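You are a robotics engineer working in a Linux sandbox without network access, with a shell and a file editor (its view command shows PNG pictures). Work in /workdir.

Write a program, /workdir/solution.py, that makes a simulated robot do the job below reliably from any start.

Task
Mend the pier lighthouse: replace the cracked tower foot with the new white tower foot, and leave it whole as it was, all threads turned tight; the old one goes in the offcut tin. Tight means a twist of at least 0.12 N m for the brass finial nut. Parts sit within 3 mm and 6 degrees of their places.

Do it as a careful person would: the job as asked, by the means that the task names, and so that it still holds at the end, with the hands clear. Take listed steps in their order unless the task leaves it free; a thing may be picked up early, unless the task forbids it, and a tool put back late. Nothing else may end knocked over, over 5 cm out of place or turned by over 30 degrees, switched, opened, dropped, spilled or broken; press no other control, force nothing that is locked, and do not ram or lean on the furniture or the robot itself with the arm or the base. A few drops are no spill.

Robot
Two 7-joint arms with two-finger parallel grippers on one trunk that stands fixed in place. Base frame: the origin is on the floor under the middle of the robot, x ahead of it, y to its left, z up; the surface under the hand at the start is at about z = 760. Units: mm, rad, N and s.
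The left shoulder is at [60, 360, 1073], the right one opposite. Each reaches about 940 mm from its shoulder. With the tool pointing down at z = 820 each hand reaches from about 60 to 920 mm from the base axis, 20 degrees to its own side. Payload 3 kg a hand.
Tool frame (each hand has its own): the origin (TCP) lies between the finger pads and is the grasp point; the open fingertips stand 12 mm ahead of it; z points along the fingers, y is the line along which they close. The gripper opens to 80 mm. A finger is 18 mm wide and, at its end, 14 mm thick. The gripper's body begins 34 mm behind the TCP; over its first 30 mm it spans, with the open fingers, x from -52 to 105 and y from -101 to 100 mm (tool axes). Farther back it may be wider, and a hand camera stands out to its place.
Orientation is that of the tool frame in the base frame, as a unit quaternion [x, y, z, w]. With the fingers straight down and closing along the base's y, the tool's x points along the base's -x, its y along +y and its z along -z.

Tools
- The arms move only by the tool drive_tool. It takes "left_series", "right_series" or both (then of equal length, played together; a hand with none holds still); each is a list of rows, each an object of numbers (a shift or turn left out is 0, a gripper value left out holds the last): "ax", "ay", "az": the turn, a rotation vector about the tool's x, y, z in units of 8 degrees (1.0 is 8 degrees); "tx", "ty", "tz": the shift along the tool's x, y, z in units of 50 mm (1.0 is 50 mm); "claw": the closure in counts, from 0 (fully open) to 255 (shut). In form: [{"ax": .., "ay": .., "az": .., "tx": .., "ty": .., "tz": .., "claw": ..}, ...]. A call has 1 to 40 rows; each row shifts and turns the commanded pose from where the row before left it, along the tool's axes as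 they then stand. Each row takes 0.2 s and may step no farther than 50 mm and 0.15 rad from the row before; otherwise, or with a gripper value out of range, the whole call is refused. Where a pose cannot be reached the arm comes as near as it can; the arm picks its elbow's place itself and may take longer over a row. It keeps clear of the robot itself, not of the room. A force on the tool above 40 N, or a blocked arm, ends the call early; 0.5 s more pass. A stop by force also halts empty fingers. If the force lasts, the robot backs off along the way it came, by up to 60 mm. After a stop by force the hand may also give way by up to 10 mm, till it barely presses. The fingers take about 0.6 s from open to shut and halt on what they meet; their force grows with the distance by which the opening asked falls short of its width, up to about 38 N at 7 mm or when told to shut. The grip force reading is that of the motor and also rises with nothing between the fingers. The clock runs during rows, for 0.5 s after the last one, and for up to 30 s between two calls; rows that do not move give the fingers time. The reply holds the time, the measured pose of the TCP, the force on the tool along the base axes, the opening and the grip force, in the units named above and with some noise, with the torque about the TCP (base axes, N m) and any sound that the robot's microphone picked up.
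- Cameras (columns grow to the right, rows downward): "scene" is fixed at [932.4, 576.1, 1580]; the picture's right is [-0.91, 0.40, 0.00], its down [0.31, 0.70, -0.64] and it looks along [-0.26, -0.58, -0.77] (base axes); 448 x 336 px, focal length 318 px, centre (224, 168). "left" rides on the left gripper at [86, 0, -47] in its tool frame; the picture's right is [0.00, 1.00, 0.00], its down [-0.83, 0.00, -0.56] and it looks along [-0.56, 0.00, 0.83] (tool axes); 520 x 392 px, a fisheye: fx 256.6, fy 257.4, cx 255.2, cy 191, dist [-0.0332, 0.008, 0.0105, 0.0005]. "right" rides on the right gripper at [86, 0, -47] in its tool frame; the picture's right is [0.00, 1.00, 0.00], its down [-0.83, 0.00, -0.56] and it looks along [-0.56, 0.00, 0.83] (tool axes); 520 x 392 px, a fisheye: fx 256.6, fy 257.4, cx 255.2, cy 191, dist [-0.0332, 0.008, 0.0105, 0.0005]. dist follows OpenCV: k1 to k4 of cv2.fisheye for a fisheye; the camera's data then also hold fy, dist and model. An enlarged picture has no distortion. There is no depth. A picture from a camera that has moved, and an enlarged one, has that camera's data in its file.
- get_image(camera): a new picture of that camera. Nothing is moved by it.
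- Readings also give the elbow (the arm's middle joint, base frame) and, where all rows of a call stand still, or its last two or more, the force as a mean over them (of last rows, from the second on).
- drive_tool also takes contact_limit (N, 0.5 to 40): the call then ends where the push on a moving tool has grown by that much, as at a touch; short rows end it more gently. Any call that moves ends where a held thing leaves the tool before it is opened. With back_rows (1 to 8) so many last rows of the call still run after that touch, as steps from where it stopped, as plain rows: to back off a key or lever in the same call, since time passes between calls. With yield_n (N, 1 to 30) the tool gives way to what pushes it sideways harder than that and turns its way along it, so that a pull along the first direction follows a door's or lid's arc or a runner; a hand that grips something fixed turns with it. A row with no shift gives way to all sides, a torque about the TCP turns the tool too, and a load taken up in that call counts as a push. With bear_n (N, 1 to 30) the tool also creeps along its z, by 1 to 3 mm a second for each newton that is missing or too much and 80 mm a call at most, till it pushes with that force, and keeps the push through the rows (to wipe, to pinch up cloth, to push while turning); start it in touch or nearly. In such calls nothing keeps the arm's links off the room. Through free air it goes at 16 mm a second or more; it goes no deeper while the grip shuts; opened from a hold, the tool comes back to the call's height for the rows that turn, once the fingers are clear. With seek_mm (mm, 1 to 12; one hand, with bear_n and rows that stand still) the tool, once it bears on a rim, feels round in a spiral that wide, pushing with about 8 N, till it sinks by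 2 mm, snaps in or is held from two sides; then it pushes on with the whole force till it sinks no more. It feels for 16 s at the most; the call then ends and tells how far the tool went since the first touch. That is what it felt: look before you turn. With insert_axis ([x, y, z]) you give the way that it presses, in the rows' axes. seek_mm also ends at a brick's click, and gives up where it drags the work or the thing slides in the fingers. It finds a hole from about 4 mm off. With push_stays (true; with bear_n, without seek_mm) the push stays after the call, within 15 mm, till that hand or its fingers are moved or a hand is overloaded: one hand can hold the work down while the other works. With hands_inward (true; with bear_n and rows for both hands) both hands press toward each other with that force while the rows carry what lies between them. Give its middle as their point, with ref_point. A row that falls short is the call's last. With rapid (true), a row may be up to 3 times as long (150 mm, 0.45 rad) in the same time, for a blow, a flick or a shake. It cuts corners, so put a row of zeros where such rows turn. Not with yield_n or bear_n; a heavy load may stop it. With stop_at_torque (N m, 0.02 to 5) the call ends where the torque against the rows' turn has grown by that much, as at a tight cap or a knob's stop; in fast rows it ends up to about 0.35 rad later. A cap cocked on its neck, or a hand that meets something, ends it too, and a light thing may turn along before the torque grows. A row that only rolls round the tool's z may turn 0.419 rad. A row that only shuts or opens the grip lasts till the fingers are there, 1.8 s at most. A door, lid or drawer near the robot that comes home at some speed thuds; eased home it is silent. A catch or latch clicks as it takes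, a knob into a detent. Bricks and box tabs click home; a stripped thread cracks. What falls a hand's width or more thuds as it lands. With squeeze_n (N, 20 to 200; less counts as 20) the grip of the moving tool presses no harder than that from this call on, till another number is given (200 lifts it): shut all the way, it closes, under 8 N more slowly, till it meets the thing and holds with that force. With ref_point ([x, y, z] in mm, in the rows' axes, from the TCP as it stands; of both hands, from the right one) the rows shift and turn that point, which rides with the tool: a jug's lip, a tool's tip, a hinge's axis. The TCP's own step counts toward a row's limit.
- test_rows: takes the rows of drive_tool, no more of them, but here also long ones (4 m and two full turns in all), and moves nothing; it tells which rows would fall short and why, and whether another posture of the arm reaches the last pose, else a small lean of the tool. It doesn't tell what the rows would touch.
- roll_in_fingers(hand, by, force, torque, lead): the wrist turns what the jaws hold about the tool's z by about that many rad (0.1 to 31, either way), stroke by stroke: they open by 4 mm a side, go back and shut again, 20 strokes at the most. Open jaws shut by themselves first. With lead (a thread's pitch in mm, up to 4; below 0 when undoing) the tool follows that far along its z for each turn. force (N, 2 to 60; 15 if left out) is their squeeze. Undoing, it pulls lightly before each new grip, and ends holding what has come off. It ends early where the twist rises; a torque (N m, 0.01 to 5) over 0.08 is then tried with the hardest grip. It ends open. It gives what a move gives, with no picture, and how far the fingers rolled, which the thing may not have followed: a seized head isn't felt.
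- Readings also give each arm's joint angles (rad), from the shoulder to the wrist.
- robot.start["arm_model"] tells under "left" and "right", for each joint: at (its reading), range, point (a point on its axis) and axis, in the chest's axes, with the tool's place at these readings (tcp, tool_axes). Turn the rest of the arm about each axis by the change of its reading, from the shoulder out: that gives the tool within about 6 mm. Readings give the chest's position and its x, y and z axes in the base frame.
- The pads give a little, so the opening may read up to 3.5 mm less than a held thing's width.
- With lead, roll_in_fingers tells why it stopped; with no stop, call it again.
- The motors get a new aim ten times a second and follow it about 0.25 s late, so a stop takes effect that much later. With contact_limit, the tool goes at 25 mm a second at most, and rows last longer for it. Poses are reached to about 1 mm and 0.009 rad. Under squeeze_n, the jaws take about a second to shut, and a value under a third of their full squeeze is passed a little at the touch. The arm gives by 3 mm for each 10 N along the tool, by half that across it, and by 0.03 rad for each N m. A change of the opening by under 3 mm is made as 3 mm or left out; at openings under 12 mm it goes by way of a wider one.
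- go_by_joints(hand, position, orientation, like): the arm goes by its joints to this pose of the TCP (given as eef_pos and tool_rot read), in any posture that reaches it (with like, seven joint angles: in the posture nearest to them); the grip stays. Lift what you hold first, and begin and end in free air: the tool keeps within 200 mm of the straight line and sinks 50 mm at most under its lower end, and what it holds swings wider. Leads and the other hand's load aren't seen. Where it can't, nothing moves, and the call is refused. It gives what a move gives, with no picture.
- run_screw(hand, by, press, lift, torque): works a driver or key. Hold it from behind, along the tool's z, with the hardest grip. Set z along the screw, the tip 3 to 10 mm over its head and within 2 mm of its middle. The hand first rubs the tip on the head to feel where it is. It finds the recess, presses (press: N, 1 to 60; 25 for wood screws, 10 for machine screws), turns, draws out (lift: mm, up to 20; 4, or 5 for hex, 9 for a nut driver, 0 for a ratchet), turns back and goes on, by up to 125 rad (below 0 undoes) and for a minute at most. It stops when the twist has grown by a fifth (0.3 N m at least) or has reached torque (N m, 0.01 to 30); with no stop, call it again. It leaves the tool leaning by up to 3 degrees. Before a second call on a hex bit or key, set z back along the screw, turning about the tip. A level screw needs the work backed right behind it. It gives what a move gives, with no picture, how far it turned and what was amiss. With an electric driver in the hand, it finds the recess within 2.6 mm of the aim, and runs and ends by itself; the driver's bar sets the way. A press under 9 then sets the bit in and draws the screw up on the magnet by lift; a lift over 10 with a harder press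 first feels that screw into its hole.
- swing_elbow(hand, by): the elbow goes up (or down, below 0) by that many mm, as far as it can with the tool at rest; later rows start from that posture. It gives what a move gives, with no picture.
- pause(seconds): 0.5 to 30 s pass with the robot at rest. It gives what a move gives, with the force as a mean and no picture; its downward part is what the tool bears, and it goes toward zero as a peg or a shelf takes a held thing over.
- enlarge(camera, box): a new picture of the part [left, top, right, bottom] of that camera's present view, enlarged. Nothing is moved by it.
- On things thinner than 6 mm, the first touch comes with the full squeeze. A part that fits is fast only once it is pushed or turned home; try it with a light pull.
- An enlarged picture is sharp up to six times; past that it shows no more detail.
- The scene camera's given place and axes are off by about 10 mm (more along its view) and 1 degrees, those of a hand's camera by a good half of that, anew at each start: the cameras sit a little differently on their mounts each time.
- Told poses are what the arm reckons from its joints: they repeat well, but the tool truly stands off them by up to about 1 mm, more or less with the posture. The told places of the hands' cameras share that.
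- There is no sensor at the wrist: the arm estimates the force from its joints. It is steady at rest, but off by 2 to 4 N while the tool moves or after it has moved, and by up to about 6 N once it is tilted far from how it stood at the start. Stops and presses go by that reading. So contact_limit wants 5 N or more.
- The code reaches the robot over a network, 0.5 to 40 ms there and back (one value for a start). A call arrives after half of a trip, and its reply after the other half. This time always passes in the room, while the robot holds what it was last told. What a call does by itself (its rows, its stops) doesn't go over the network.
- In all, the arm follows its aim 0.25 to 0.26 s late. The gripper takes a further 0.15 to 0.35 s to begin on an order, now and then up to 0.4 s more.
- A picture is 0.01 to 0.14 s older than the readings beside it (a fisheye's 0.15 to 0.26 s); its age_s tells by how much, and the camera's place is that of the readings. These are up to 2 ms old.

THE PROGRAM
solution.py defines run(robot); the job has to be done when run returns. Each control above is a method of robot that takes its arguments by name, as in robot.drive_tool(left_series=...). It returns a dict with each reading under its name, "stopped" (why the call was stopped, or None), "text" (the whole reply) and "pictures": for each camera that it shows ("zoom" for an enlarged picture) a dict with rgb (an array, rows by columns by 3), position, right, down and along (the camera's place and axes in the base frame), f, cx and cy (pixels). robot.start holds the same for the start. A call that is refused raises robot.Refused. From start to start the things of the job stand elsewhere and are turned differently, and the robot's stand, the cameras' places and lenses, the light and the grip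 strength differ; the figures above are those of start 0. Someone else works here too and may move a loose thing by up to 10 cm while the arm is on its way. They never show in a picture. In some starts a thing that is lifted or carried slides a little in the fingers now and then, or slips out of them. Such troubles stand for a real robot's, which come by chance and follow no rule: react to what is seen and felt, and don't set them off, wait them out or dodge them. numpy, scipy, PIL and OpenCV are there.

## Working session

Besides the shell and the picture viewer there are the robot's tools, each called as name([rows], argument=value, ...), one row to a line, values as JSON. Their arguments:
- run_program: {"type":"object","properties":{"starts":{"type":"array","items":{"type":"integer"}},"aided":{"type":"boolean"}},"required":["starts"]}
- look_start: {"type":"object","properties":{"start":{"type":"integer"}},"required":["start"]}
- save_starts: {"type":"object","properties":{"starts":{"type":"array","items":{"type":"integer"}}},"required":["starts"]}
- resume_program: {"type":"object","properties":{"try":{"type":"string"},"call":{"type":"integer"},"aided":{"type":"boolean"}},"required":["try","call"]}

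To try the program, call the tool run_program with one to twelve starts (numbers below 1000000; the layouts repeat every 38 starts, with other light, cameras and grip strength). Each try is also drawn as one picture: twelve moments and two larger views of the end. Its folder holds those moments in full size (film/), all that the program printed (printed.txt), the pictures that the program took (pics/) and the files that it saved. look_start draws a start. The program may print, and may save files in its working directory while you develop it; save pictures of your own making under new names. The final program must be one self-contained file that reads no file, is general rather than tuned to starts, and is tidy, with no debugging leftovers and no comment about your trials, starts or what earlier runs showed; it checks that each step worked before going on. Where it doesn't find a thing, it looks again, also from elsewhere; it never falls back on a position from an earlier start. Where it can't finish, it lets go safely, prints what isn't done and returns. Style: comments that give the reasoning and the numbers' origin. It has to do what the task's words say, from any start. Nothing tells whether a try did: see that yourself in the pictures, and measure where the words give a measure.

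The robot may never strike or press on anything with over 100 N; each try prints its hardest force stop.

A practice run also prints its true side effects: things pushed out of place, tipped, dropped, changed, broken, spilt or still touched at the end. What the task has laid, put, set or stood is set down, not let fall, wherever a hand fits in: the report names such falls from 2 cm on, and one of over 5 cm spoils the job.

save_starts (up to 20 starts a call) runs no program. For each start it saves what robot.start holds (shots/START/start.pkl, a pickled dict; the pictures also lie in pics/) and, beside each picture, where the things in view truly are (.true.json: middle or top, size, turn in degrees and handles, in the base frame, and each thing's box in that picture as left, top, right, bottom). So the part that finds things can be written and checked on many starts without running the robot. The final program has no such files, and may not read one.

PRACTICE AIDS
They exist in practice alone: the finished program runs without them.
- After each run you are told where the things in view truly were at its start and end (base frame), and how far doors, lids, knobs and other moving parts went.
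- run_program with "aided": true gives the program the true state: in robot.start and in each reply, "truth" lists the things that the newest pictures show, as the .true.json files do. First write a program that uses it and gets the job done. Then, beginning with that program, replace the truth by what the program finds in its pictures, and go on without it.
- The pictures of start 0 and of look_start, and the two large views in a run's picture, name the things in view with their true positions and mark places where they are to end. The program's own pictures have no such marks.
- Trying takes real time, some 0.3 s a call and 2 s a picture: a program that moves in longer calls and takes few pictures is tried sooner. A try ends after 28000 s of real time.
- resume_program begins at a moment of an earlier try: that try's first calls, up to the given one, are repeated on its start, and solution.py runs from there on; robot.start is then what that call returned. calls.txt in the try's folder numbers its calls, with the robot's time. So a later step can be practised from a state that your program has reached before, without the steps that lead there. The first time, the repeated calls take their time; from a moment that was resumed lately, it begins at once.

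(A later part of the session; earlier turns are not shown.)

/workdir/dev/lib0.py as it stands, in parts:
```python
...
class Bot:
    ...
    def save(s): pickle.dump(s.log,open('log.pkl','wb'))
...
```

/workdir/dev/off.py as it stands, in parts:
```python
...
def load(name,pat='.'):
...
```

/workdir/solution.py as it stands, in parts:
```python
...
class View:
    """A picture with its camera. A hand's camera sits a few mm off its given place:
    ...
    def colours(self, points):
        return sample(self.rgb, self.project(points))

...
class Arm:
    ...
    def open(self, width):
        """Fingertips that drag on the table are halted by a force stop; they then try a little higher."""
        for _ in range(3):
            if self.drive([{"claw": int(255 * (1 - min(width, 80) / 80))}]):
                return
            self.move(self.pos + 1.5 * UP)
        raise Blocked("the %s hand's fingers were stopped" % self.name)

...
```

```bash
cd /workdir && sed -n 1060,1414p solution.py
```

```text
class Job:
    """The steps of the repair. Each starts from what the bench knows, so it can be tried again."""

    def __init__(self, robot):
        self.robot, self.bench = robot, Bench()
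        self.arms = [Arm(robot, "right"), Arm(robot, "left")]
        self.eyes = Eyes(self.arms, self.bench)
        self.arm = self.arms[0]     # the one that works on the tower
        self.rod_yaw = 0.0          # and the side from which it does
        self.wound = 0.0            # how far the nut has been turned onto the thread
        self.berth = None           # the pose in which the pier was found
        self.misses = []            # the poses in which a hand has failed to pick up the next part
        pictures = robot.start["pictures"]
        self.first_views = [View(pictures["scene"])] + [View(pictures[arm.name], arm) for arm in self.arms]

    def steps(self):
        """What there is to do: (in words, the step, the part that it needs)."""
        return ([("find the things", self.survey, None)]
                + [("take off the " + part.name, self.take_off, part) for part in UPPER_PARTS[::-1]]
                + [("put the cracked foot in the tin", self.discard, OLD_FOOT)]
                + [("put on the " + part.name, self.put_on, part) for part in [NEW_FOOT, *UPPER_PARTS]]
                + [("set the pier straight", self.put_back, None), ("take the hands away", self.withdraw, None)])

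    def attempt(self, step, part):
        for _ in range(15):
            try:
                if part not in [None, *self.bench.stack, *self.bench.places, *(arm.held for arm in self.arms)]:
                    last_seen = self.eyes.active.pos
                    self.eyes.find_tower()      # a falling part may have pushed the pier
                    self.eyes.find_part(part, last_seen)
                return step(part) if part else step()
            except Setback as setback:
                print("Trying again: %s." % setback)
        raise Trouble("the step kept going wrong")

    def survey(self):
        self.eyes.survey(self.first_views)
        self.arm, self.berth = self.eyes.arm_for(self.bench.pier, self.eyes.active), self.bench.pier

    # Carrying parts

    def approach(self, arm, part, options, above, aside=0.0):
        """Choose among the options and go to so far above it; returns its TCP and orientation."""
        self.eyes.use(arm)
        for refusals in range(20):
            pos, rot = self.bench.stance(arm, part, options)
            goal = pos + above * UP + aside * towards(yaw_of(rot))
            with suppress(Blocked):
                arm.travel(at(goal, CLEAR), rot, pos)
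                # The arm picks its posture itself, so the wrist may have less room than was planned.
                wrist = arm.wrist_balls(arm.joints) + [*(pos - arm.pos), 0]
                if self.bench.crowding(wrist, self.bench.posts(part), pos) < 2 + refusals / 4:
                    arm.move(goal, rot, contact_limit=18)       # down among the things: slowly, ready to stop
                    return pos, rot
            options = shunning(options, pos, rot, 60)
        raise Trouble("the %s hand has no way to the place of the %s" % (arm.name, part.name))

    def take(self, arm, part):
        """Get a part upright into this hand. What only the other hand reaches comes by way of the table."""
        other = self.arms[1 - self.arms.index(arm)]
        if arm.held:
            return
        if other.held or self.eyes.arm_for(self.bench.places.get(part, self.bench.pier), arm) is other:
            self.take(other, part)
            self.park(other, self.bench.free_spots(self.arms, 80))      # hands come from two sides
        if part in self.bench.stack:
            self.lift_off(part)
        else:
            self.pick(arm, part)

    def pick(self, arm, part):
        bench, pose = self.bench, self.bench.places[part]
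        if abs(pose[4]) > 0.4:
            self.stand_up(arm, part)
        # Gripped as it was taken off, it goes back turned as it was.
        liked = self.rod_yaw + bench.headings.get(part, bench.pier[3]) - bench.pier[3]
        # Where the usual lean leaves no room, the hand takes another and brings the part into the open.
        options = [option for lean in (0.0, LEAN / 2, LEAN)
                   for option in turns(at(pose, TABLE + part.grip), liked, lean, cost=6 * (lean != part.lean))]
        if part is NEW_FOOT:    # at the edge of the arm's reach, the pads can also take it short of its axis
            options += [(cost + 1, pos + 6 * towards(yaw_of(rot)), rot) for cost, pos, rot in options]
        self.grasp(arm, part, options)
        if abs(arm.lean - part.lean) > 0.1:
            self.park(arm)
            raise Setback("the %s had to be brought into the open" % part.name)

    def grasp(self, arm, part, options, look=True):
        """Take a part from the table. Someone may move it while the hand is on its way, hence the last look."""
        for miss in self.misses:
            options = shunning(options, *miss, 10)
        arm.open(70)
        pos, rot = self.approach(arm, part, options, 45)
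        self.misses.append((pos, rot))
        expected = self.bench.places.pop(part)
        if look:
            pos = at(pos + (self.eyes.watch_part(arm, part, expected) - expected)[:3], pos[2])
        arm.open(part.width + 14)
        arm.move(pos + 30 * UP, rot)
        if arm.feel_down(pos, rot) > 4:
            raise Setback("the fingers didn't get down to the %s" % part.name)
        arm.grip(part, self.bench.headings.get(part, 0.0))
        self.misses.clear()

    def stand_up(self, arm, part):
        """Tip a fallen part by a swing of the hand: from its head onto its side, or from its side so far that
        it rights itself. With the TCP 18 mm high, the hand's back clears the table up to a lean of 54 degrees
        and its camera down to -27. Taken 5 mm beside its middle, the part ends lower, which allows 7 more."""
        pose, options = self.bench.places[part], []
        middle = np.maximum(waist(part, pose), [-np.inf, -np.inf, TABLE + 18])
        for top in YAWS if pose[4] > 2.8 else [pose[3]]:
            for yaw, leans in ((top, (54, 27, 0, -27)), (top + np.pi, (-27, 0, 27, 54))):
                # A swing that is too short at least brings it to a better place.
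                options += [(3 * rank, middle + 5 * towards(top), facing(yaw, lean))
                            for rank, lean in enumerate(np.radians(leans))]
        self.grasp(arm, part, options, look=False)      # seen end on, it shows too little of itself
        side = np.sign((arm.pos - middle) @ towards(yaw_of(arm.rot)))
        swing = pose[4] - np.radians(92 if pose[4] > 2 else 12)
        arm.lean = np.clip(arm.lean - side * swing, *np.radians([-34, 61]))
        self.park(arm, self.bench.free_spots([arm], 80, 650))
        del self.bench.places[part]
        raise Setback("the %s had to be stood up" % part.name)

    def park(self, arm, spots=None):
        """Stand the held part on free table."""
        part, options = arm.held, []
        for cost, spot in spots or self.bench.free_spots([arm]):
            options += turns(at(spot, TABLE + part.grip), yaw_of(arm.rot), arm.lean, cost=cost)
        self.set_down(arm, *self.approach(arm, part, options, 25))

    def set_down(self, arm, pos, rot):
        """Let go only once the table bears the part, then see that it stands."""
        part = arm.held
        if not 1.5 < arm.feel_down(at(pos, TABLE + 8), rot) < part.grip + 12:
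            raise Setback("the %s didn't come down on the table" % part.name)
        arm.release(10)
        arm.rise(pos[2] + 45)
        self.bench.headings[part] = arm.twist + yaw_of(rot)
        self.bench.places[part] = self.eyes.watch_part(arm, part, standing(pos))

    # Taking the tower apart

    def lift_off(self, part):
        arm, bench = self.arm, self.bench
        height = TABLE + part.seat + part.grip
        arm.open(70)
        _, rot = self.approach(arm, part, turns(at(bench.pier, height), self.rod_yaw, part.lean), TABLE + 180 - height)
        self.eyes.watch_tower(arm)
        arm.open(part.width + 16)
        arm.move(at(bench.pier, TABLE + 175), rot)
        if arm.feel_down(at(bench.pier, height), rot, 5) > 4:
            raise Setback("the fingers didn't get down to the %s" % part.name)
        if part is NUT:
            self.unscrew()
        else:
            self.rod_yaw = yaw_of(rot)
        bench.stack.remove(part)
        arm.grip(part, bench.pier[3])
        arm.move(at(arm.pos, TABLE + TIP + part.grip + 15), step=15.0)

    def take_off(self, part):
        self.take(self.arm, part)
        self.park(self.arm)

    def discard(self, part):
        arm, bench = self.eyes.arm_for(self.bench.tin, self.arm), self.bench
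        self.take(arm, part)
        _, rot = self.approach(arm, part, turns(at(bench.tin, TABLE + part.grip), bench.tin[3] + np.pi / 2, part.lean),
                               130, ASIDE)
        pose, score = fit(arm.look_at(cage(bench.tin, 95, 0, 28)), TIN, bench.tin, (6, 6, 0, 0.1, 0))
        if score < SURELY_THERE:
            self.eyes.find_tin()
            raise Setback("the tin wasn't where it had been")
        bench.tin = pose
        arm.move(at(pose, TABLE + part.grip + 50), rot)
        self.set_down(arm, at(pose, TABLE + part.grip), rot)

    # Building it up again

    def put_on(self, part):
        arm, bench = self.arm, self.bench
        if not (part is NUT and part in bench.stack and self.wound):
            self.take(arm, part)
            self.thread(part)
            self.wound = 0.0
        if part is NUT:
            return self.tighten()
        arm.rise(TABLE + 175)
        height = self.eyes.height_on_rod(self.eyes.watch_tower(arm), part)
        if height is None or height > 3:
            bench.stack.remove(part)
            raise Setback("the %s isn't on its seat" % part.name)

    def thread(self, part):
        """Lead the held part over the rod and down onto its seat; the nut onto the top of the thread."""
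        arm, bench = self.arm, self.bench
        liked = bench.pier[3] - arm.twist
        options = turns(at(bench.pier, TABLE + part.seat + part.grip), liked, part.lean, part.repeat)
        self.approach(arm, part, options, TIP + 12 - part.seat, 0 if part is NUT else ASIDE)
        # The bore clears the rod by 0.5 mm. One picture of both the part and the rod's tip
        # gives their distance to 0.3 mm, since the camera's errors are the same for both.
        view = self.eyes.watch_tower(arm, cage(arm.pos, part.radius + 5, TIP, TIP + 12 + part.height))
        tip = at(search(view, ROD_TIP, bench.pier, (1.5, 1.5, 0, 0, 0), 0.3), TABLE + TIP)
        pose, score = held_pose(view, part)
        if score < THERE or abs(pose[4]) > 0.11:
            self.regrip("the %s has slid in the fingers" % part.name)
        # The rod has room between palm and camera for a few degrees more or less of lean.
        heading = true_heading(view, part, pose, arm.twist + yaw_of(arm.rot))
        rot = facing(yaw_of(arm.rot) + np.clip(wrap(bench.pier[3] - heading, part.repeat), -0.1, 0.1),
                     part.lean and part.lean - np.clip(pose[4], -0.06, 0.04))
        entry, grip = tip - (placed(np.outer((0, part.grip), UP), pose) - arm.pos) @ arm.rot @ rot.T
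        for nudge in ((0, 0, 0), (1.2, 0, 0), (-1.2, 0, 0), (0, 1.2, 0), (0, -1.2, 0)):
            for height in (9, 4):       # the second move takes up what the first fell short
                arm.move(entry + nudge + height * UP, rot)
            if arm.feel_down(entry + nudge - 8 * UP, rot) < 6:
                break
        else:
            self.regrip("the %s didn't go onto the rod" % part.name)
        seat = at(grip + nudge, entry[2] - TIP + part.seat)
        if part is NUT:
            down = (self.eyes.height_on_rod(self.eyes.watch_tower(arm), NUT) or np.inf) < 1.5 * THREAD
        else:       # it may slide a few mm in the fingers on the way
            down = -4 < arm.feel_down(seat - 5 * UP, rot, 5) - 5 < 6
        if not down:
            self.regrip("the %s stuck on the rod" % part.name)
        arm.release()
        bench.stack.append(part)

    def regrip(self, why):
        self.park(self.arm)
        self.eyes.find_tower()
        raise Setback(why)

    # The nut

    def grip_nut(self, roll):
        """Swing the open fingers back to this roll and take the nut anew; returns its height over its seat."""
        arm, bench = self.arm, self.bench
        arm.open(NUT_OPEN)
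        if norm(arm.pos - at(bench.pier, TABLE + 152)) > 12:
            arm.travel(at(bench.pier, CLEAR), facing(yaw_of(arm.rot)), at(bench.pier, TABLE + 155))
            arm.move(at(bench.pier, TABLE + 155), contact_limit=18)
        arm.drive(arm.roll(roll - arm.rolled))
        view = self.eyes.watch_tower(arm, turned=0.3 * np.arange(-3, 2))    # a tight nut takes the pier along
        height = self.eyes.height_on_rod(view, NUT)
        if height is not None:
            grip = NUT.grip - (height < THREAD / 2)     # for the hard turns, 1 mm deeper: on all of its knurl
            arm.move(at(bench.pier, TABLE + NUT.seat + grip + np.clip(height, 0, 5)), facing(yaw_of(arm.rot)))
            arm.shut()
        if abs(arm.gap - NUT.width) > 3:
            bench.stack.remove(NUT)
            raise Setback("the nut isn't on the rod")
        return height

    def turn_nut(self, angle, press=PRESS):
        arm = self.arm
        arm.drive(arm.roll(0, press) + arm.roll(angle, PITCH * angle / TURN) + arm.roll(0, -press))

    def loosen(self):
        """Break the nut loose by a small turn, pressing harder if the pier turns along."""
        for press in (PRESS, 2 * PRESS, 3 * PRESS):
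            self.grip_nut(STROKE / 2)
            heading = self.bench.pier[3]
            self.turn_nut(-0.2, press)
            self.eyes.watch_tower(self.arm)
            if self.bench.pier[3] - heading < 0.1:
                return
        raise Trouble("the nut is seized")

    def unscrew(self):
        """Undo the nut till it has stopped rising, then try by a small lift that the pier stays behind."""
        arm, bench, strokes_at_top = self.arm, self.bench, 0
        self.loosen()
        for _ in range(12):
            strokes_at_top += self.grip_nut(STROKE / 2) > THREAD - 1
            self.turn_nut(-STROKE)
            if strokes_at_top == 4:
                break
        arm.move(arm.pos + 7 * UP)
        view = arm.look_at(cage(bench.pier, 26, 0, 167))
        if fit(view, tower_shape(bench.stack), bench.pier, (3, 3, 7.5, 0.1, 0))[0][2] > TABLE + 3.5:
            arm.move(arm.pos - 7 * UP)
            arm.release()
            raise Setback("the nut was still on its thread")

    def tighten(self):
        """Run the nut down by whole strokes while it is surely short of its seat, and then by feel.
        It is firm when it resists the twist asked for, or turns the loose pier along, which takes about
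        0.15 N m. For a margin it is twice nipped up as hard as the fingers can, and tried again each time."""
        arm, bench, times_firm = self.arm, self.bench, 0
        while (self.wound + STROKE) * PITCH / TURN < THREAD:
            self.grip_nut(-STROKE / 2)
            self.turn_nut(STROKE)
            self.wound += STROKE
        height = self.grip_nut(0)
        for _ in range(40):
            if height > THREAD / 2:
                break
            if times_firm == 3:
                return
            arm.drive(arm.roll(0, PRESS / 2) + arm.roll(0.35 if times_firm else 0))
            heading, resisted = bench.pier[3], arm.wind(0.6, TIGHT, PITCH)
            height = self.grip_nut(0)
            times_firm = times_firm + 1 if resisted or heading - bench.pier[3] > 0.3 else 0
        arm.release()
        self.wound = 0.0
        raise Setback("the nut didn't run down to the roof")

    # Finishing

    def put_back(self):
        """The pier has crept under the work. Lift it a little by the tight nut and set it as it stood."""
        arm, bench = self.arm, self.bench
        for _ in range(3):
            self.grip_nut(0)
            way, turn = self.berth[:3] - bench.pier[:3], np.clip(self.berth[3] - bench.pier[3], -STROKE / 2, STROKE / 2)
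            # Far off, it was moved by someone else, and the way back may not be free.
            if norm(way) > 30 or norm(way) < 1.5 and abs(turn) < 0.05:
                break
            over, rot = arm.pos + 4 * UP, rotation(turn * UP) @ arm.rot
            arm.drive(arm.rows([(over, arm.rot), (over + way, rot), (arm.pos + way, rot)], 2.0, pace=0.05))
            bench.pier = standing(self.berth, 0, bench.pier[3] + turn)
        arm.open(NUT_OPEN)

    def withdraw(self):
        """See from above that the lighthouse stands whole, and take both hands away."""
        self.eyes.find_tower()
        for arm in self.arms:
            arm.rest()

    def give_up(self):
        """Set down what is held and lift the hands clear, as far as that can be done."""
        for arm in self.arms:
            with suppress(Trouble, self.robot.Refused):
                if arm.held:
                    self.park(arm)
            with suppress(Trouble, self.robot.Refused):
                if arm.held:
                    arm.feel_down(at(arm.pos, TABLE), arm.rot, 5)
                arm.release()
                arm.rise(CLEAR)


def run(robot):
    job = Job(robot)
    steps = job.steps()
    for done, (_, step, part) in enumerate(steps):
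        try:
            job.attempt(step, part)
        except (Trouble, robot.Refused) as trouble:
            job.give_up()
            print("Stopped: %s. Not done: %s." % (trouble, ", ".join(words for words, _, _ in steps[done:])))
            return
    print("The lighthouse is mended and the cracked foot is in the tin.")
```

View /workdir/runs/045_start4130/film.png

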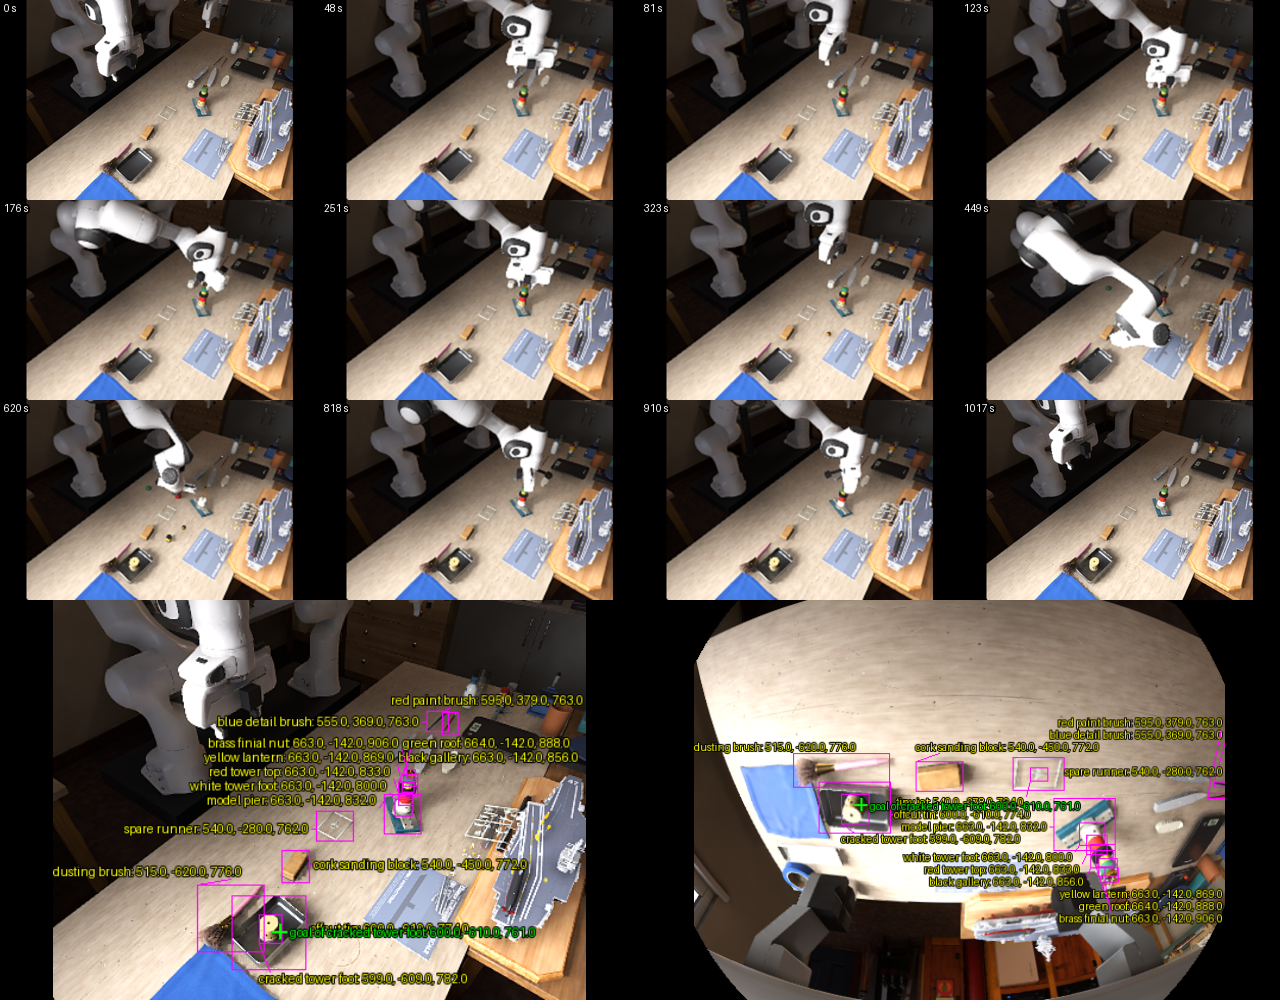

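```bash
cd /workdir && cut -c1-150 runs/045_start4130/calls.txt | sed -n '40,175p'
```

```text
40 72.6 s drive_tool
41 73.3 s drive_tool
42 74.0 s drive_tool
43 74.1 s get_image
44 77.0 s drive_tool
45 77.1 s enlarge
46 80.8 s drive_tool
47 81.0 s test_rows
48 82.1 s drive_tool
49 83.8 s drive_tool
50 84.6 s drive_tool
51 84.6 s enlarge
52 86.4 s drive_tool
53 87.2 s drive_tool
54 88.7 s drive_tool
55 89.9 s drive_tool
56 91.3 s drive_tool
57 92.0 s drive_tool
58 92.0 s enlarge
59 93.9 s drive_tool
60 95.0 s drive_tool
61 96.2 s drive_tool
62 96.9 s drive_tool
63 97.0 s enlarge
64 98.7 s drive_tool
65 99.5 s drive_tool
66 100.2 s drive_tool
67 100.2 s enlarge
68 102.1 s drive_tool
69 103.4 s drive_tool
70 107.0 s drive_tool
71 108.1 s drive_tool
72 111.0 s drive_tool
73 111.8 s drive_tool
74 111.8 s enlarge
75 113.7 s drive_tool
76 114.8 s drive_tool
77 118.3 s drive_tool
78 119.5 s drive_tool
79 122.6 s drive_tool
80 123.3 s drive_tool
81 123.4 s enlarge
82 125.2 s drive_tool
83 126.3 s drive_tool
84 129.9 s drive_tool
85 131.0 s drive_tool
86 134.1 s drive_tool
87 134.9 s drive_tool
88 134.9 s enlarge
89 136.8 s drive_tool
90 137.9 s drive_tool
91 141.4 s drive_tool
92 142.4 s drive_tool
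93 145.5 s drive_tool
94 146.2 s drive_tool
95 146.3 s enlarge
96 148.2 s drive_tool
97 149.3 s drive_tool
98 152.8 s drive_tool
99 154.0 s drive_tool
100 157.1 s drive_tool
101 157.8 s drive_tool
102 157.9 s enlarge
103 159.7 s drive_tool
104 160.8 s drive_tool
105 164.4 s drive_tool
106 165.5 s drive_tool
107 168.7 s drive_tool
108 169.4 s drive_tool
109 169.4 s enlarge
110 171.3 s drive_tool
111 172.6 s drive_tool
112 176.2 s drive_tool
113 177.7 s drive_tool
114 180.8 s drive_tool
115 181.6 s drive_tool
116 181.6 s enlarge
117 183.6 s drive_tool
118 185.1 s drive_tool
119 188.7 s drive_tool
120 189.8 s drive_tool
121 192.9 s drive_tool
122 193.7 s drive_tool
123 193.7 s enlarge
124 195.6 s drive_tool
125 196.9 s drive_tool
126 200.4 s drive_tool
127 201.2 s drive_tool
128 201.9 s drive_tool
129 201.9 s enlarge
130 202.9 s drive_tool
131 203.7 s drive_tool
132 204.7 s drive_tool
133 205.9 s drive_tool
134 206.8 s drive_tool
135 206.8 s test_rows
136 206.9 s test_rows
137 213.4 s drive_tool
138 215.3 s drive_tool
139 216.0 s drive_tool
140 216.1 s get_image
141 221.1 s drive_tool
142 221.2 s enlarge
143 223.3 s drive_tool
144 223.4 s test_rows
145 224.1 s drive_tool
146 224.8 s drive_tool
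147 225.6 s drive_tool
148 225.6 s get_image
149 228.5 s drive_tool
150 228.6 s enlarge
151 229.6 s drive_tool
152 229.7 s test_rows
153 230.8 s drive_tool
154 232.6 s drive_tool
155 233.3 s drive_tool
156 233.3 s enlarge
157 235.4 s drive_tool
158 236.1 s drive_tool
159 237.7 s drive_tool
160 238.9 s drive_tool
161 240.0 s drive_tool
162 240.8 s drive_tool
163 240.8 s enlarge
164 242.7 s drive_tool
165 243.8 s drive_tool
166 244.9 s drive_tool
167 245.7 s drive_tool
168 245.7 s enlarge
169 247.5 s drive_tool
170 248.3 s drive_tool
171 249.0 s drive_tool
172 249.0 s enlarge
173 250.9 s drive_tool
174 252.1 s drive_tool
175 255.8 s drive_tool
```

```bash
cd /workdir && cut -c1-150 runs/045_start4130/calls.txt | sed -n '570,665p'; ls runs/045_start4130/pics | grep png | tr '\n' ' '
```

```text
570 859.1 s drive_tool
571 862.2 s drive_tool
572 863.0 s drive_tool
573 863.0 s enlarge
574 865.0 s drive_tool
575 866.1 s drive_tool
576 870.4 s drive_tool
577 872.3 s drive_tool
578 875.4 s drive_tool
579 876.2 s drive_tool
580 876.2 s enlarge
581 878.1 s drive_tool
582 879.3 s drive_tool
583 883.5 s drive_tool
584 885.4 s drive_tool
585 887.5 s drive_tool
586 888.2 s drive_tool
587 888.3 s enlarge
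588 890.2 s drive_tool
589 891.3 s drive_tool
590 892.2 s drive_tool
591 897.7 s roll_in_fingers
592 898.6 s drive_tool
593 899.6 s drive_tool
594 900.4 s drive_tool
595 900.4 s enlarge
596 902.3 s drive_tool
597 903.5 s drive_tool
598 904.4 s drive_tool
599 909.9 s roll_in_fingers
600 910.8 s drive_tool
601 911.7 s drive_tool
602 912.5 s drive_tool
603 912.5 s enlarge
604 914.5 s drive_tool
605 915.6 s drive_tool
606 916.5 s drive_tool
607 922.0 s roll_in_fingers
608 923.1 s drive_tool
609 924.0 s drive_tool
610 924.8 s drive_tool
611 924.8 s enlarge
612 926.9 s drive_tool
613 928.0 s drive_tool
614 929.0 s drive_tool
615 942.9 s roll_in_fingers
616 944.0 s drive_tool
617 945.0 s drive_tool
618 945.7 s drive_tool
619 945.7 s enlarge
620 947.7 s drive_tool
621 948.9 s drive_tool
622 949.8 s drive_tool
623 961.7 s roll_in_fingers
624 962.6 s drive_tool
625 963.4 s drive_tool
626 964.1 s drive_tool
627 964.1 s enlarge
628 966.1 s drive_tool
629 967.4 s drive_tool
630 968.4 s drive_tool
631 980.3 s roll_in_fingers
632 981.4 s drive_tool
633 982.2 s drive_tool
634 982.9 s drive_tool
635 983.0 s enlarge
636 984.9 s drive_tool
637 986.1 s drive_tool
638 987.0 s drive_tool
639 987.7 s drive_tool
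640 988.5 s drive_tool
641 988.5 s enlarge
642 990.5 s drive_tool
643 991.8 s drive_tool
644 994.0 s drive_tool
645 995.1 s drive_tool
646 995.8 s drive_tool
647 996.6 s drive_tool
648 996.6 s enlarge
649 998.5 s drive_tool
650 999.6 s drive_tool
651 1000.8 s drive_tool
652 1001.7 s drive_tool
653 1002.8 s drive_tool
654 1002.9 s test_rows
655 1005.2 s drive_tool
656 1006.3 s drive_tool
657 1007.1 s drive_tool
658 1007.1 s get_image
659 1013.0 s drive_tool
660 1013.0 s enlarge
661 1015.2 s test_rows
662 1017.3 s drive_tool
000_left.png 000_right.png 000_scene.png 010_right.png 013_zoom.png 021_zoom.png 025_zoom.png 030_zoom.png 034_zoom.png 043_right.png 045_zoom.png 052_right.png 054_zoom.png 061_zoom.png 070_zoom.png 075_zoom.png 080_zoom.png 088_zoom.png 097_zoom.png 105_zoom.png 114_zoom.png 122_zoom.png 130_zoom.png 138_zoom.png 146_zoom.png 153_zoom.png 165_right.png 167_zoom.png 174_right.png 176_zoom.png 182_zoom.png 190_zoom.png 195_zoom.png 199_zoom.png 207_zoom.png 215_zoom.png 223_zoom.png 229_zoom.png 243_zoom.png 252_right.png 254_zoom.png 260_right.png 262_zoom.png 269_zoom.png 285_zoom.png 293_zoom.png 310_zoom.png 317_zoom.png 334_zoom.png 342_zoom.png 359_zoom.png 366_zoom.png 383_zoom.png 390_zoom.png 402_zoom.png 411_zoom.png 425_zoom.png 436_zoom.png 446_zoom.png 454_zoom.png 464_zoom.png 474_zoom.png 482_zoom.png 492_zoom.png 502_zoom.png 510_zoom.png 520_zoom.png 530_zoom.png 538_zoom.png 548_zoom.png 558_zoom.png 566_zoom.png 576_zoom.png 581_zoom.png 586_zoom.png 593_zoom.png 601_zoom.png 608_zoom.png 615_zoom.png 623_zoom.png 630_zoom.png 637_zoom.png 645_zoom.png 654_zoom.png 662_zoom.png 670_zoom.png 679_zoom.png 687_zoom.png 693_zoom.png 700_zoom.png 710_right.png 713_zoom.png 
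```

```bash
cd /workdir && cat > dev/sheet4130.py <<'EOF'
import json,sys,numpy as np,cv2
sys.path.insert(0,'/workdir')
import solution as S
from PIL import Image
d='runs/045_start4130/pics/'
names="013 061 070 075 080 088 097 105 114 122 130 138 146 153 167 176 182 190 195 199 207 215 223 229 285 576 581 586 593 601 608 615 623 630 637 645 654 662 670 679 687 693 700 713".split()
tiles=[]
for n in names:
    j=json.load(open(d+n+'_zoom.json'))
    j['rgb']=np.array(Image.open(d+n+'_zoom.png').convert('RGB'))
    v=S.View(j)
    g=np.stack(np.meshgrid(663+np.arange(85,-85,-1.),-142+np.arange(85,-85,-1.),indexing='ij'),-1)
    P=np.dstack([g,np.full(g.shape[:2],769.)])
    im=np.ascontiguousarray(v.colours(P).astype(np.uint8))
    cv2.putText(im,n,(2,12),0,0.45,(255,255,0),1)
    tiles.append(im)
while len(tiles)%8: tiles.append(tiles[0]*0)
Image.fromarray(np.vstack([np.hstack(tiles[i:i+8]) for i in range(0,len(tiles),8)])).save('dev/sheet4130.png')
EOF
python dev/sheet4130.py
```

```text
(no output)
```

View /workdir/dev/sheet4130.png

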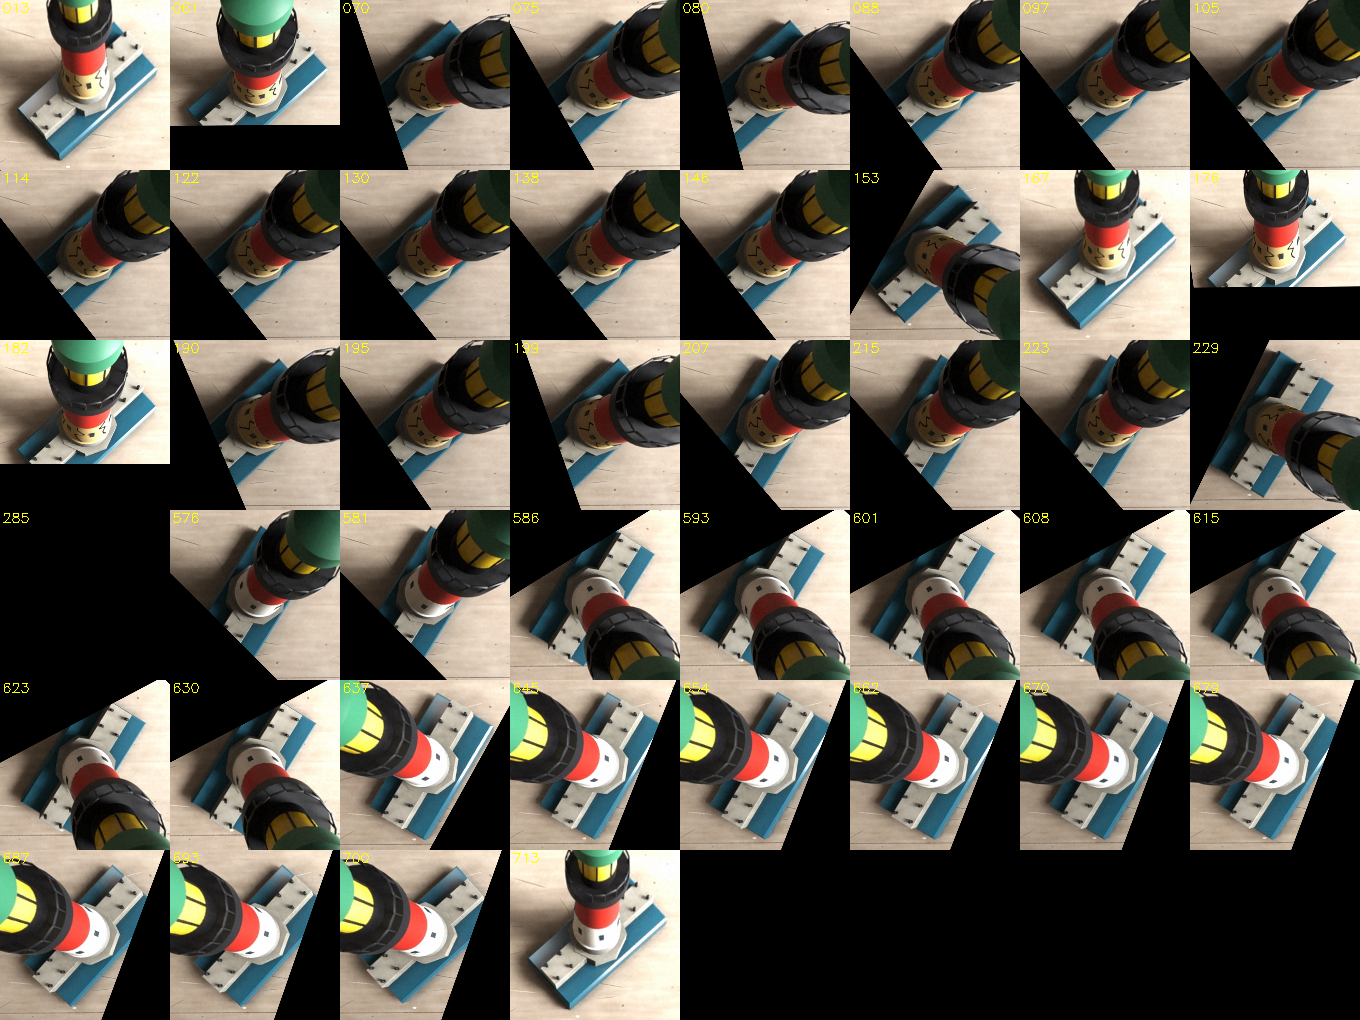

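```bash
cd /workdir && cat > dev/sheet4130b.py <<'EOF'
import json,sys,numpy as np,cv2
from PIL import Image
d='runs/045_start4130/pics/'
names="061 070 080 088 138 146 153 182 190 199 207 215 223 229 269 293 317 342 366 390".split()
tiles=[]
for n in names:
    im=np.array(Image.open(d+n+'_zoom.png').convert('RGB').resize((300,300)))
    cv2.putText(im,n,(2,14),0,0.55,(255,255,0),2)
    tiles.append(im)
Image.fromarray(np.vstack([np.hstack(tiles[i:i+5]) for i in range(0,len(tiles),5)])).save('dev/sheet4130b.png')
EOF
python dev/sheet4130b.py;  cut -c1-150 runs/045_start4130/calls.txt | sed -n '175,215p' | tr '\n' ';'
```

```text
175 255.8 s drive_tool;176 256.9 s drive_tool;177 259.8 s drive_tool;178 260.6 s drive_tool;179 260.6 s enlarge;180 262.6 s drive_tool;181 263.7 s drive_tool;182 267.2 s drive_tool;183 268.2 s drive_tool;184 271.3 s drive_tool;185 272.0 s drive_tool;186 272.1 s enlarge;187 273.9 s drive_tool;188 275.1 s drive_tool;189 278.6 s drive_tool;190 279.8 s drive_tool;191 282.9 s drive_tool;192 283.6 s drive_tool;193 283.7 s enlarge;194 285.6 s drive_tool;195 286.7 s drive_tool;196 290.2 s drive_tool;197 291.0 s drive_tool;198 291.7 s drive_tool;199 291.8 s enlarge;200 292.8 s drive_tool;201 293.5 s drive_tool;202 294.9 s drive_tool;203 295.0 s test_rows;204 296.7 s drive_tool;205 304.0 s drive_tool;206 308.0 s drive_tool;207 308.8 s drive_tool;208 310.3 s drive_tool;209 311.2 s drive_tool;210 312.3 s drive_tool;211 313.1 s drive_tool;212 313.1 s enlarge;213 314.3 s drive_tool;214 316.5 s drive_tool;215 316.5 s test_rows;
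```

View /workdir/dev/sheet4130b.png

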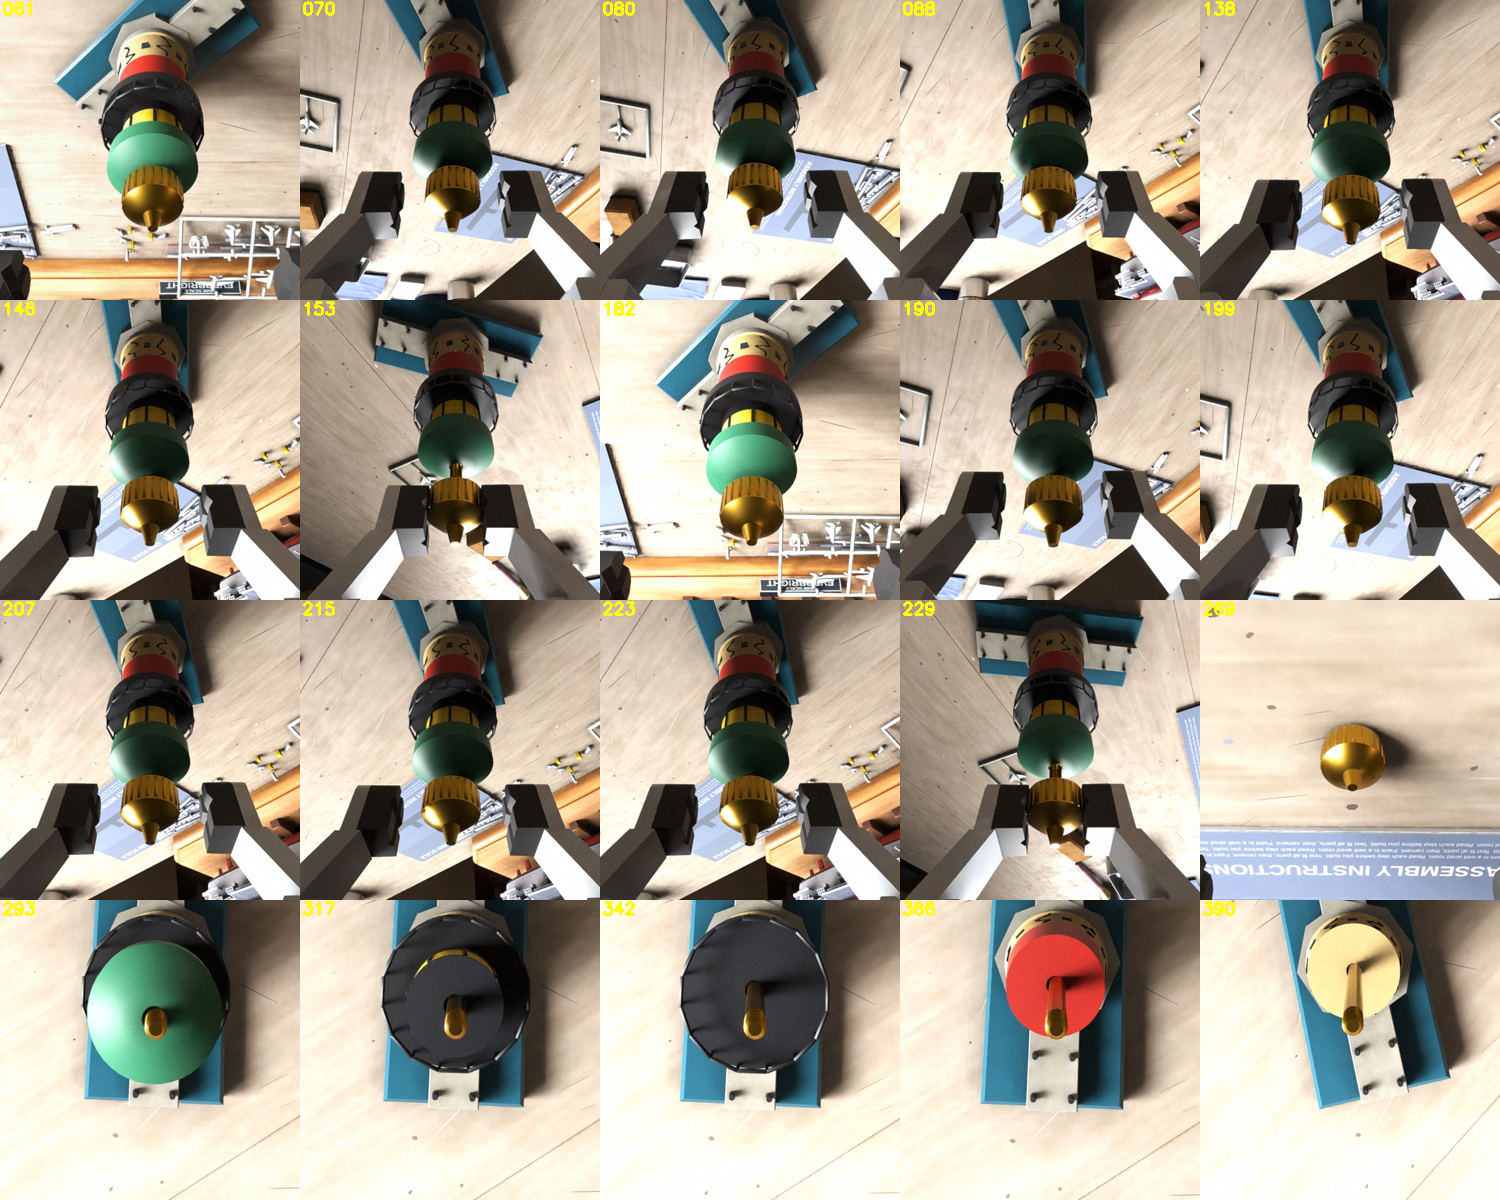

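```bash
cd /workdir && cat > dev/sheet4130c.py <<'EOF'
import json,sys,numpy as np,cv2
sys.path.insert(0,'/workdir')
import solution as S
from PIL import Image
d='runs/045_start4130/pics/'
names="013 167 713 153 229 586 615 623 630 637 662 687".split()
tiles=[]
for n in names:
    j=json.load(open(d+n+'_zoom.json'))
    j['rgb']=np.array(Image.open(d+n+'_zoom.png').convert('RGB'))
    v=S.View(j)
    g=np.stack(np.meshgrid(663+np.arange(75,-75,-.4),-142+np.arange(75,-75,-.4),indexing='ij'),-1)
    P=np.dstack([g,np.full(g.shape[:2],781.)])
    im=np.ascontiguousarray(v.colours(P).astype(np.uint8))
    cv2.putText(im,n,(2,14),0,0.55,(255,255,0),2)
    tiles.append(im)
Image.fromarray(np.vstack([np.hstack(tiles[i:i+4]) for i in range(0,len(tiles),4)])).save('dev/sheet4130c.png')
EOF
python dev/sheet4130c.py
python - <<'EOF'
import glob
for f in sorted(glob.glob('/workdir/runs/045_*/calls.txt')):
    L=[l.split() for l in open(f) if l[0].isdigit()]
    t=[float(l[1]) for l in L]
    idx=[i for i,l in enumerate(L) if l[3]=='roll_in_fingers']
    if not idx: continue
    print(f[-14:-10],[round(t[i]-t[i-1],1) for i in idx], 'strokes',[round(t[i]-t[i-1],1) for i in range(idx[0]-8,idx[0]-58,-7)][::-1])
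EOF
```

```text
4103 [5.4, 5.4, 5.4, 6.6, 12.9, 12.1, 12.4] strokes [2.2, 4.2, 4.3, 4.2, 4.3, 4.3, 4.3, 3.5]
4104 [5.5, 5.5, 5.4, 14.2, 6.6, 12.1, 12.0, 12.0] strokes [2.2, 3.5, 3.5, 3.5, 3.5, 3.6, 4.3, 3.6]
4108 [5.4, 5.4, 5.4, 6.1, 12.6, 11.8, 11.8] strokes [1.9, 4.2, 3.5, 3.6, 3.5, 3.5, 3.6, 4.2]
4110 [5.4, 5.5, 5.4, 6.6, 12.3, 11.9, 12.2] strokes [1.9, 3.5, 4.3, 3.5, 3.5, 3.5, 4.3, 3.6]
4112 [5.5, 5.4, 5.4, 5.4, 12.3, 11.9, 12.1] strokes [2.3, 4.3, 4.3, 3.6, 3.5, 4.3, 4.3, 3.6]
4114 [5.4, 5.4, 5.4, 6.0, 13.2, 12.1, 13.3] strokes [2.1, 4.3, 4.2, 3.5, 4.3, 4.3, 4.2, 4.2]
4117 [5.4, 5.4, 5.5, 6.7, 12.6, 12.0, 11.8] strokes [2.0, 4.3, 4.3, 4.3, 4.4, 3.5, 4.3, 4.3]
4124 [5.4, 5.4, 6.1, 13.2, 12.4, 12.2] strokes [2.3, 3.5, 3.5, 3.5, 3.5, 3.5, 3.5, 3.5]
4130 [5.5, 5.5, 5.5, 13.9, 11.9, 11.9] strokes [2.4, 3.6, 3.6, 3.6, 3.5, 4.3, 4.3, 4.2]
4135 [5.4, 5.5, 5.4, 6.6, 12.2, 11.9, 12.0] strokes [1.9, 4.3, 4.3, 4.3, 4.2, 3.5, 3.5, 4.3]
4137 [5.4, 5.4, 5.4, 13.4, 11.9, 12.5] strokes [2.3, 4.3, 3.6, 4.3, 4.3, 3.6, 4.2, 3.5]
```

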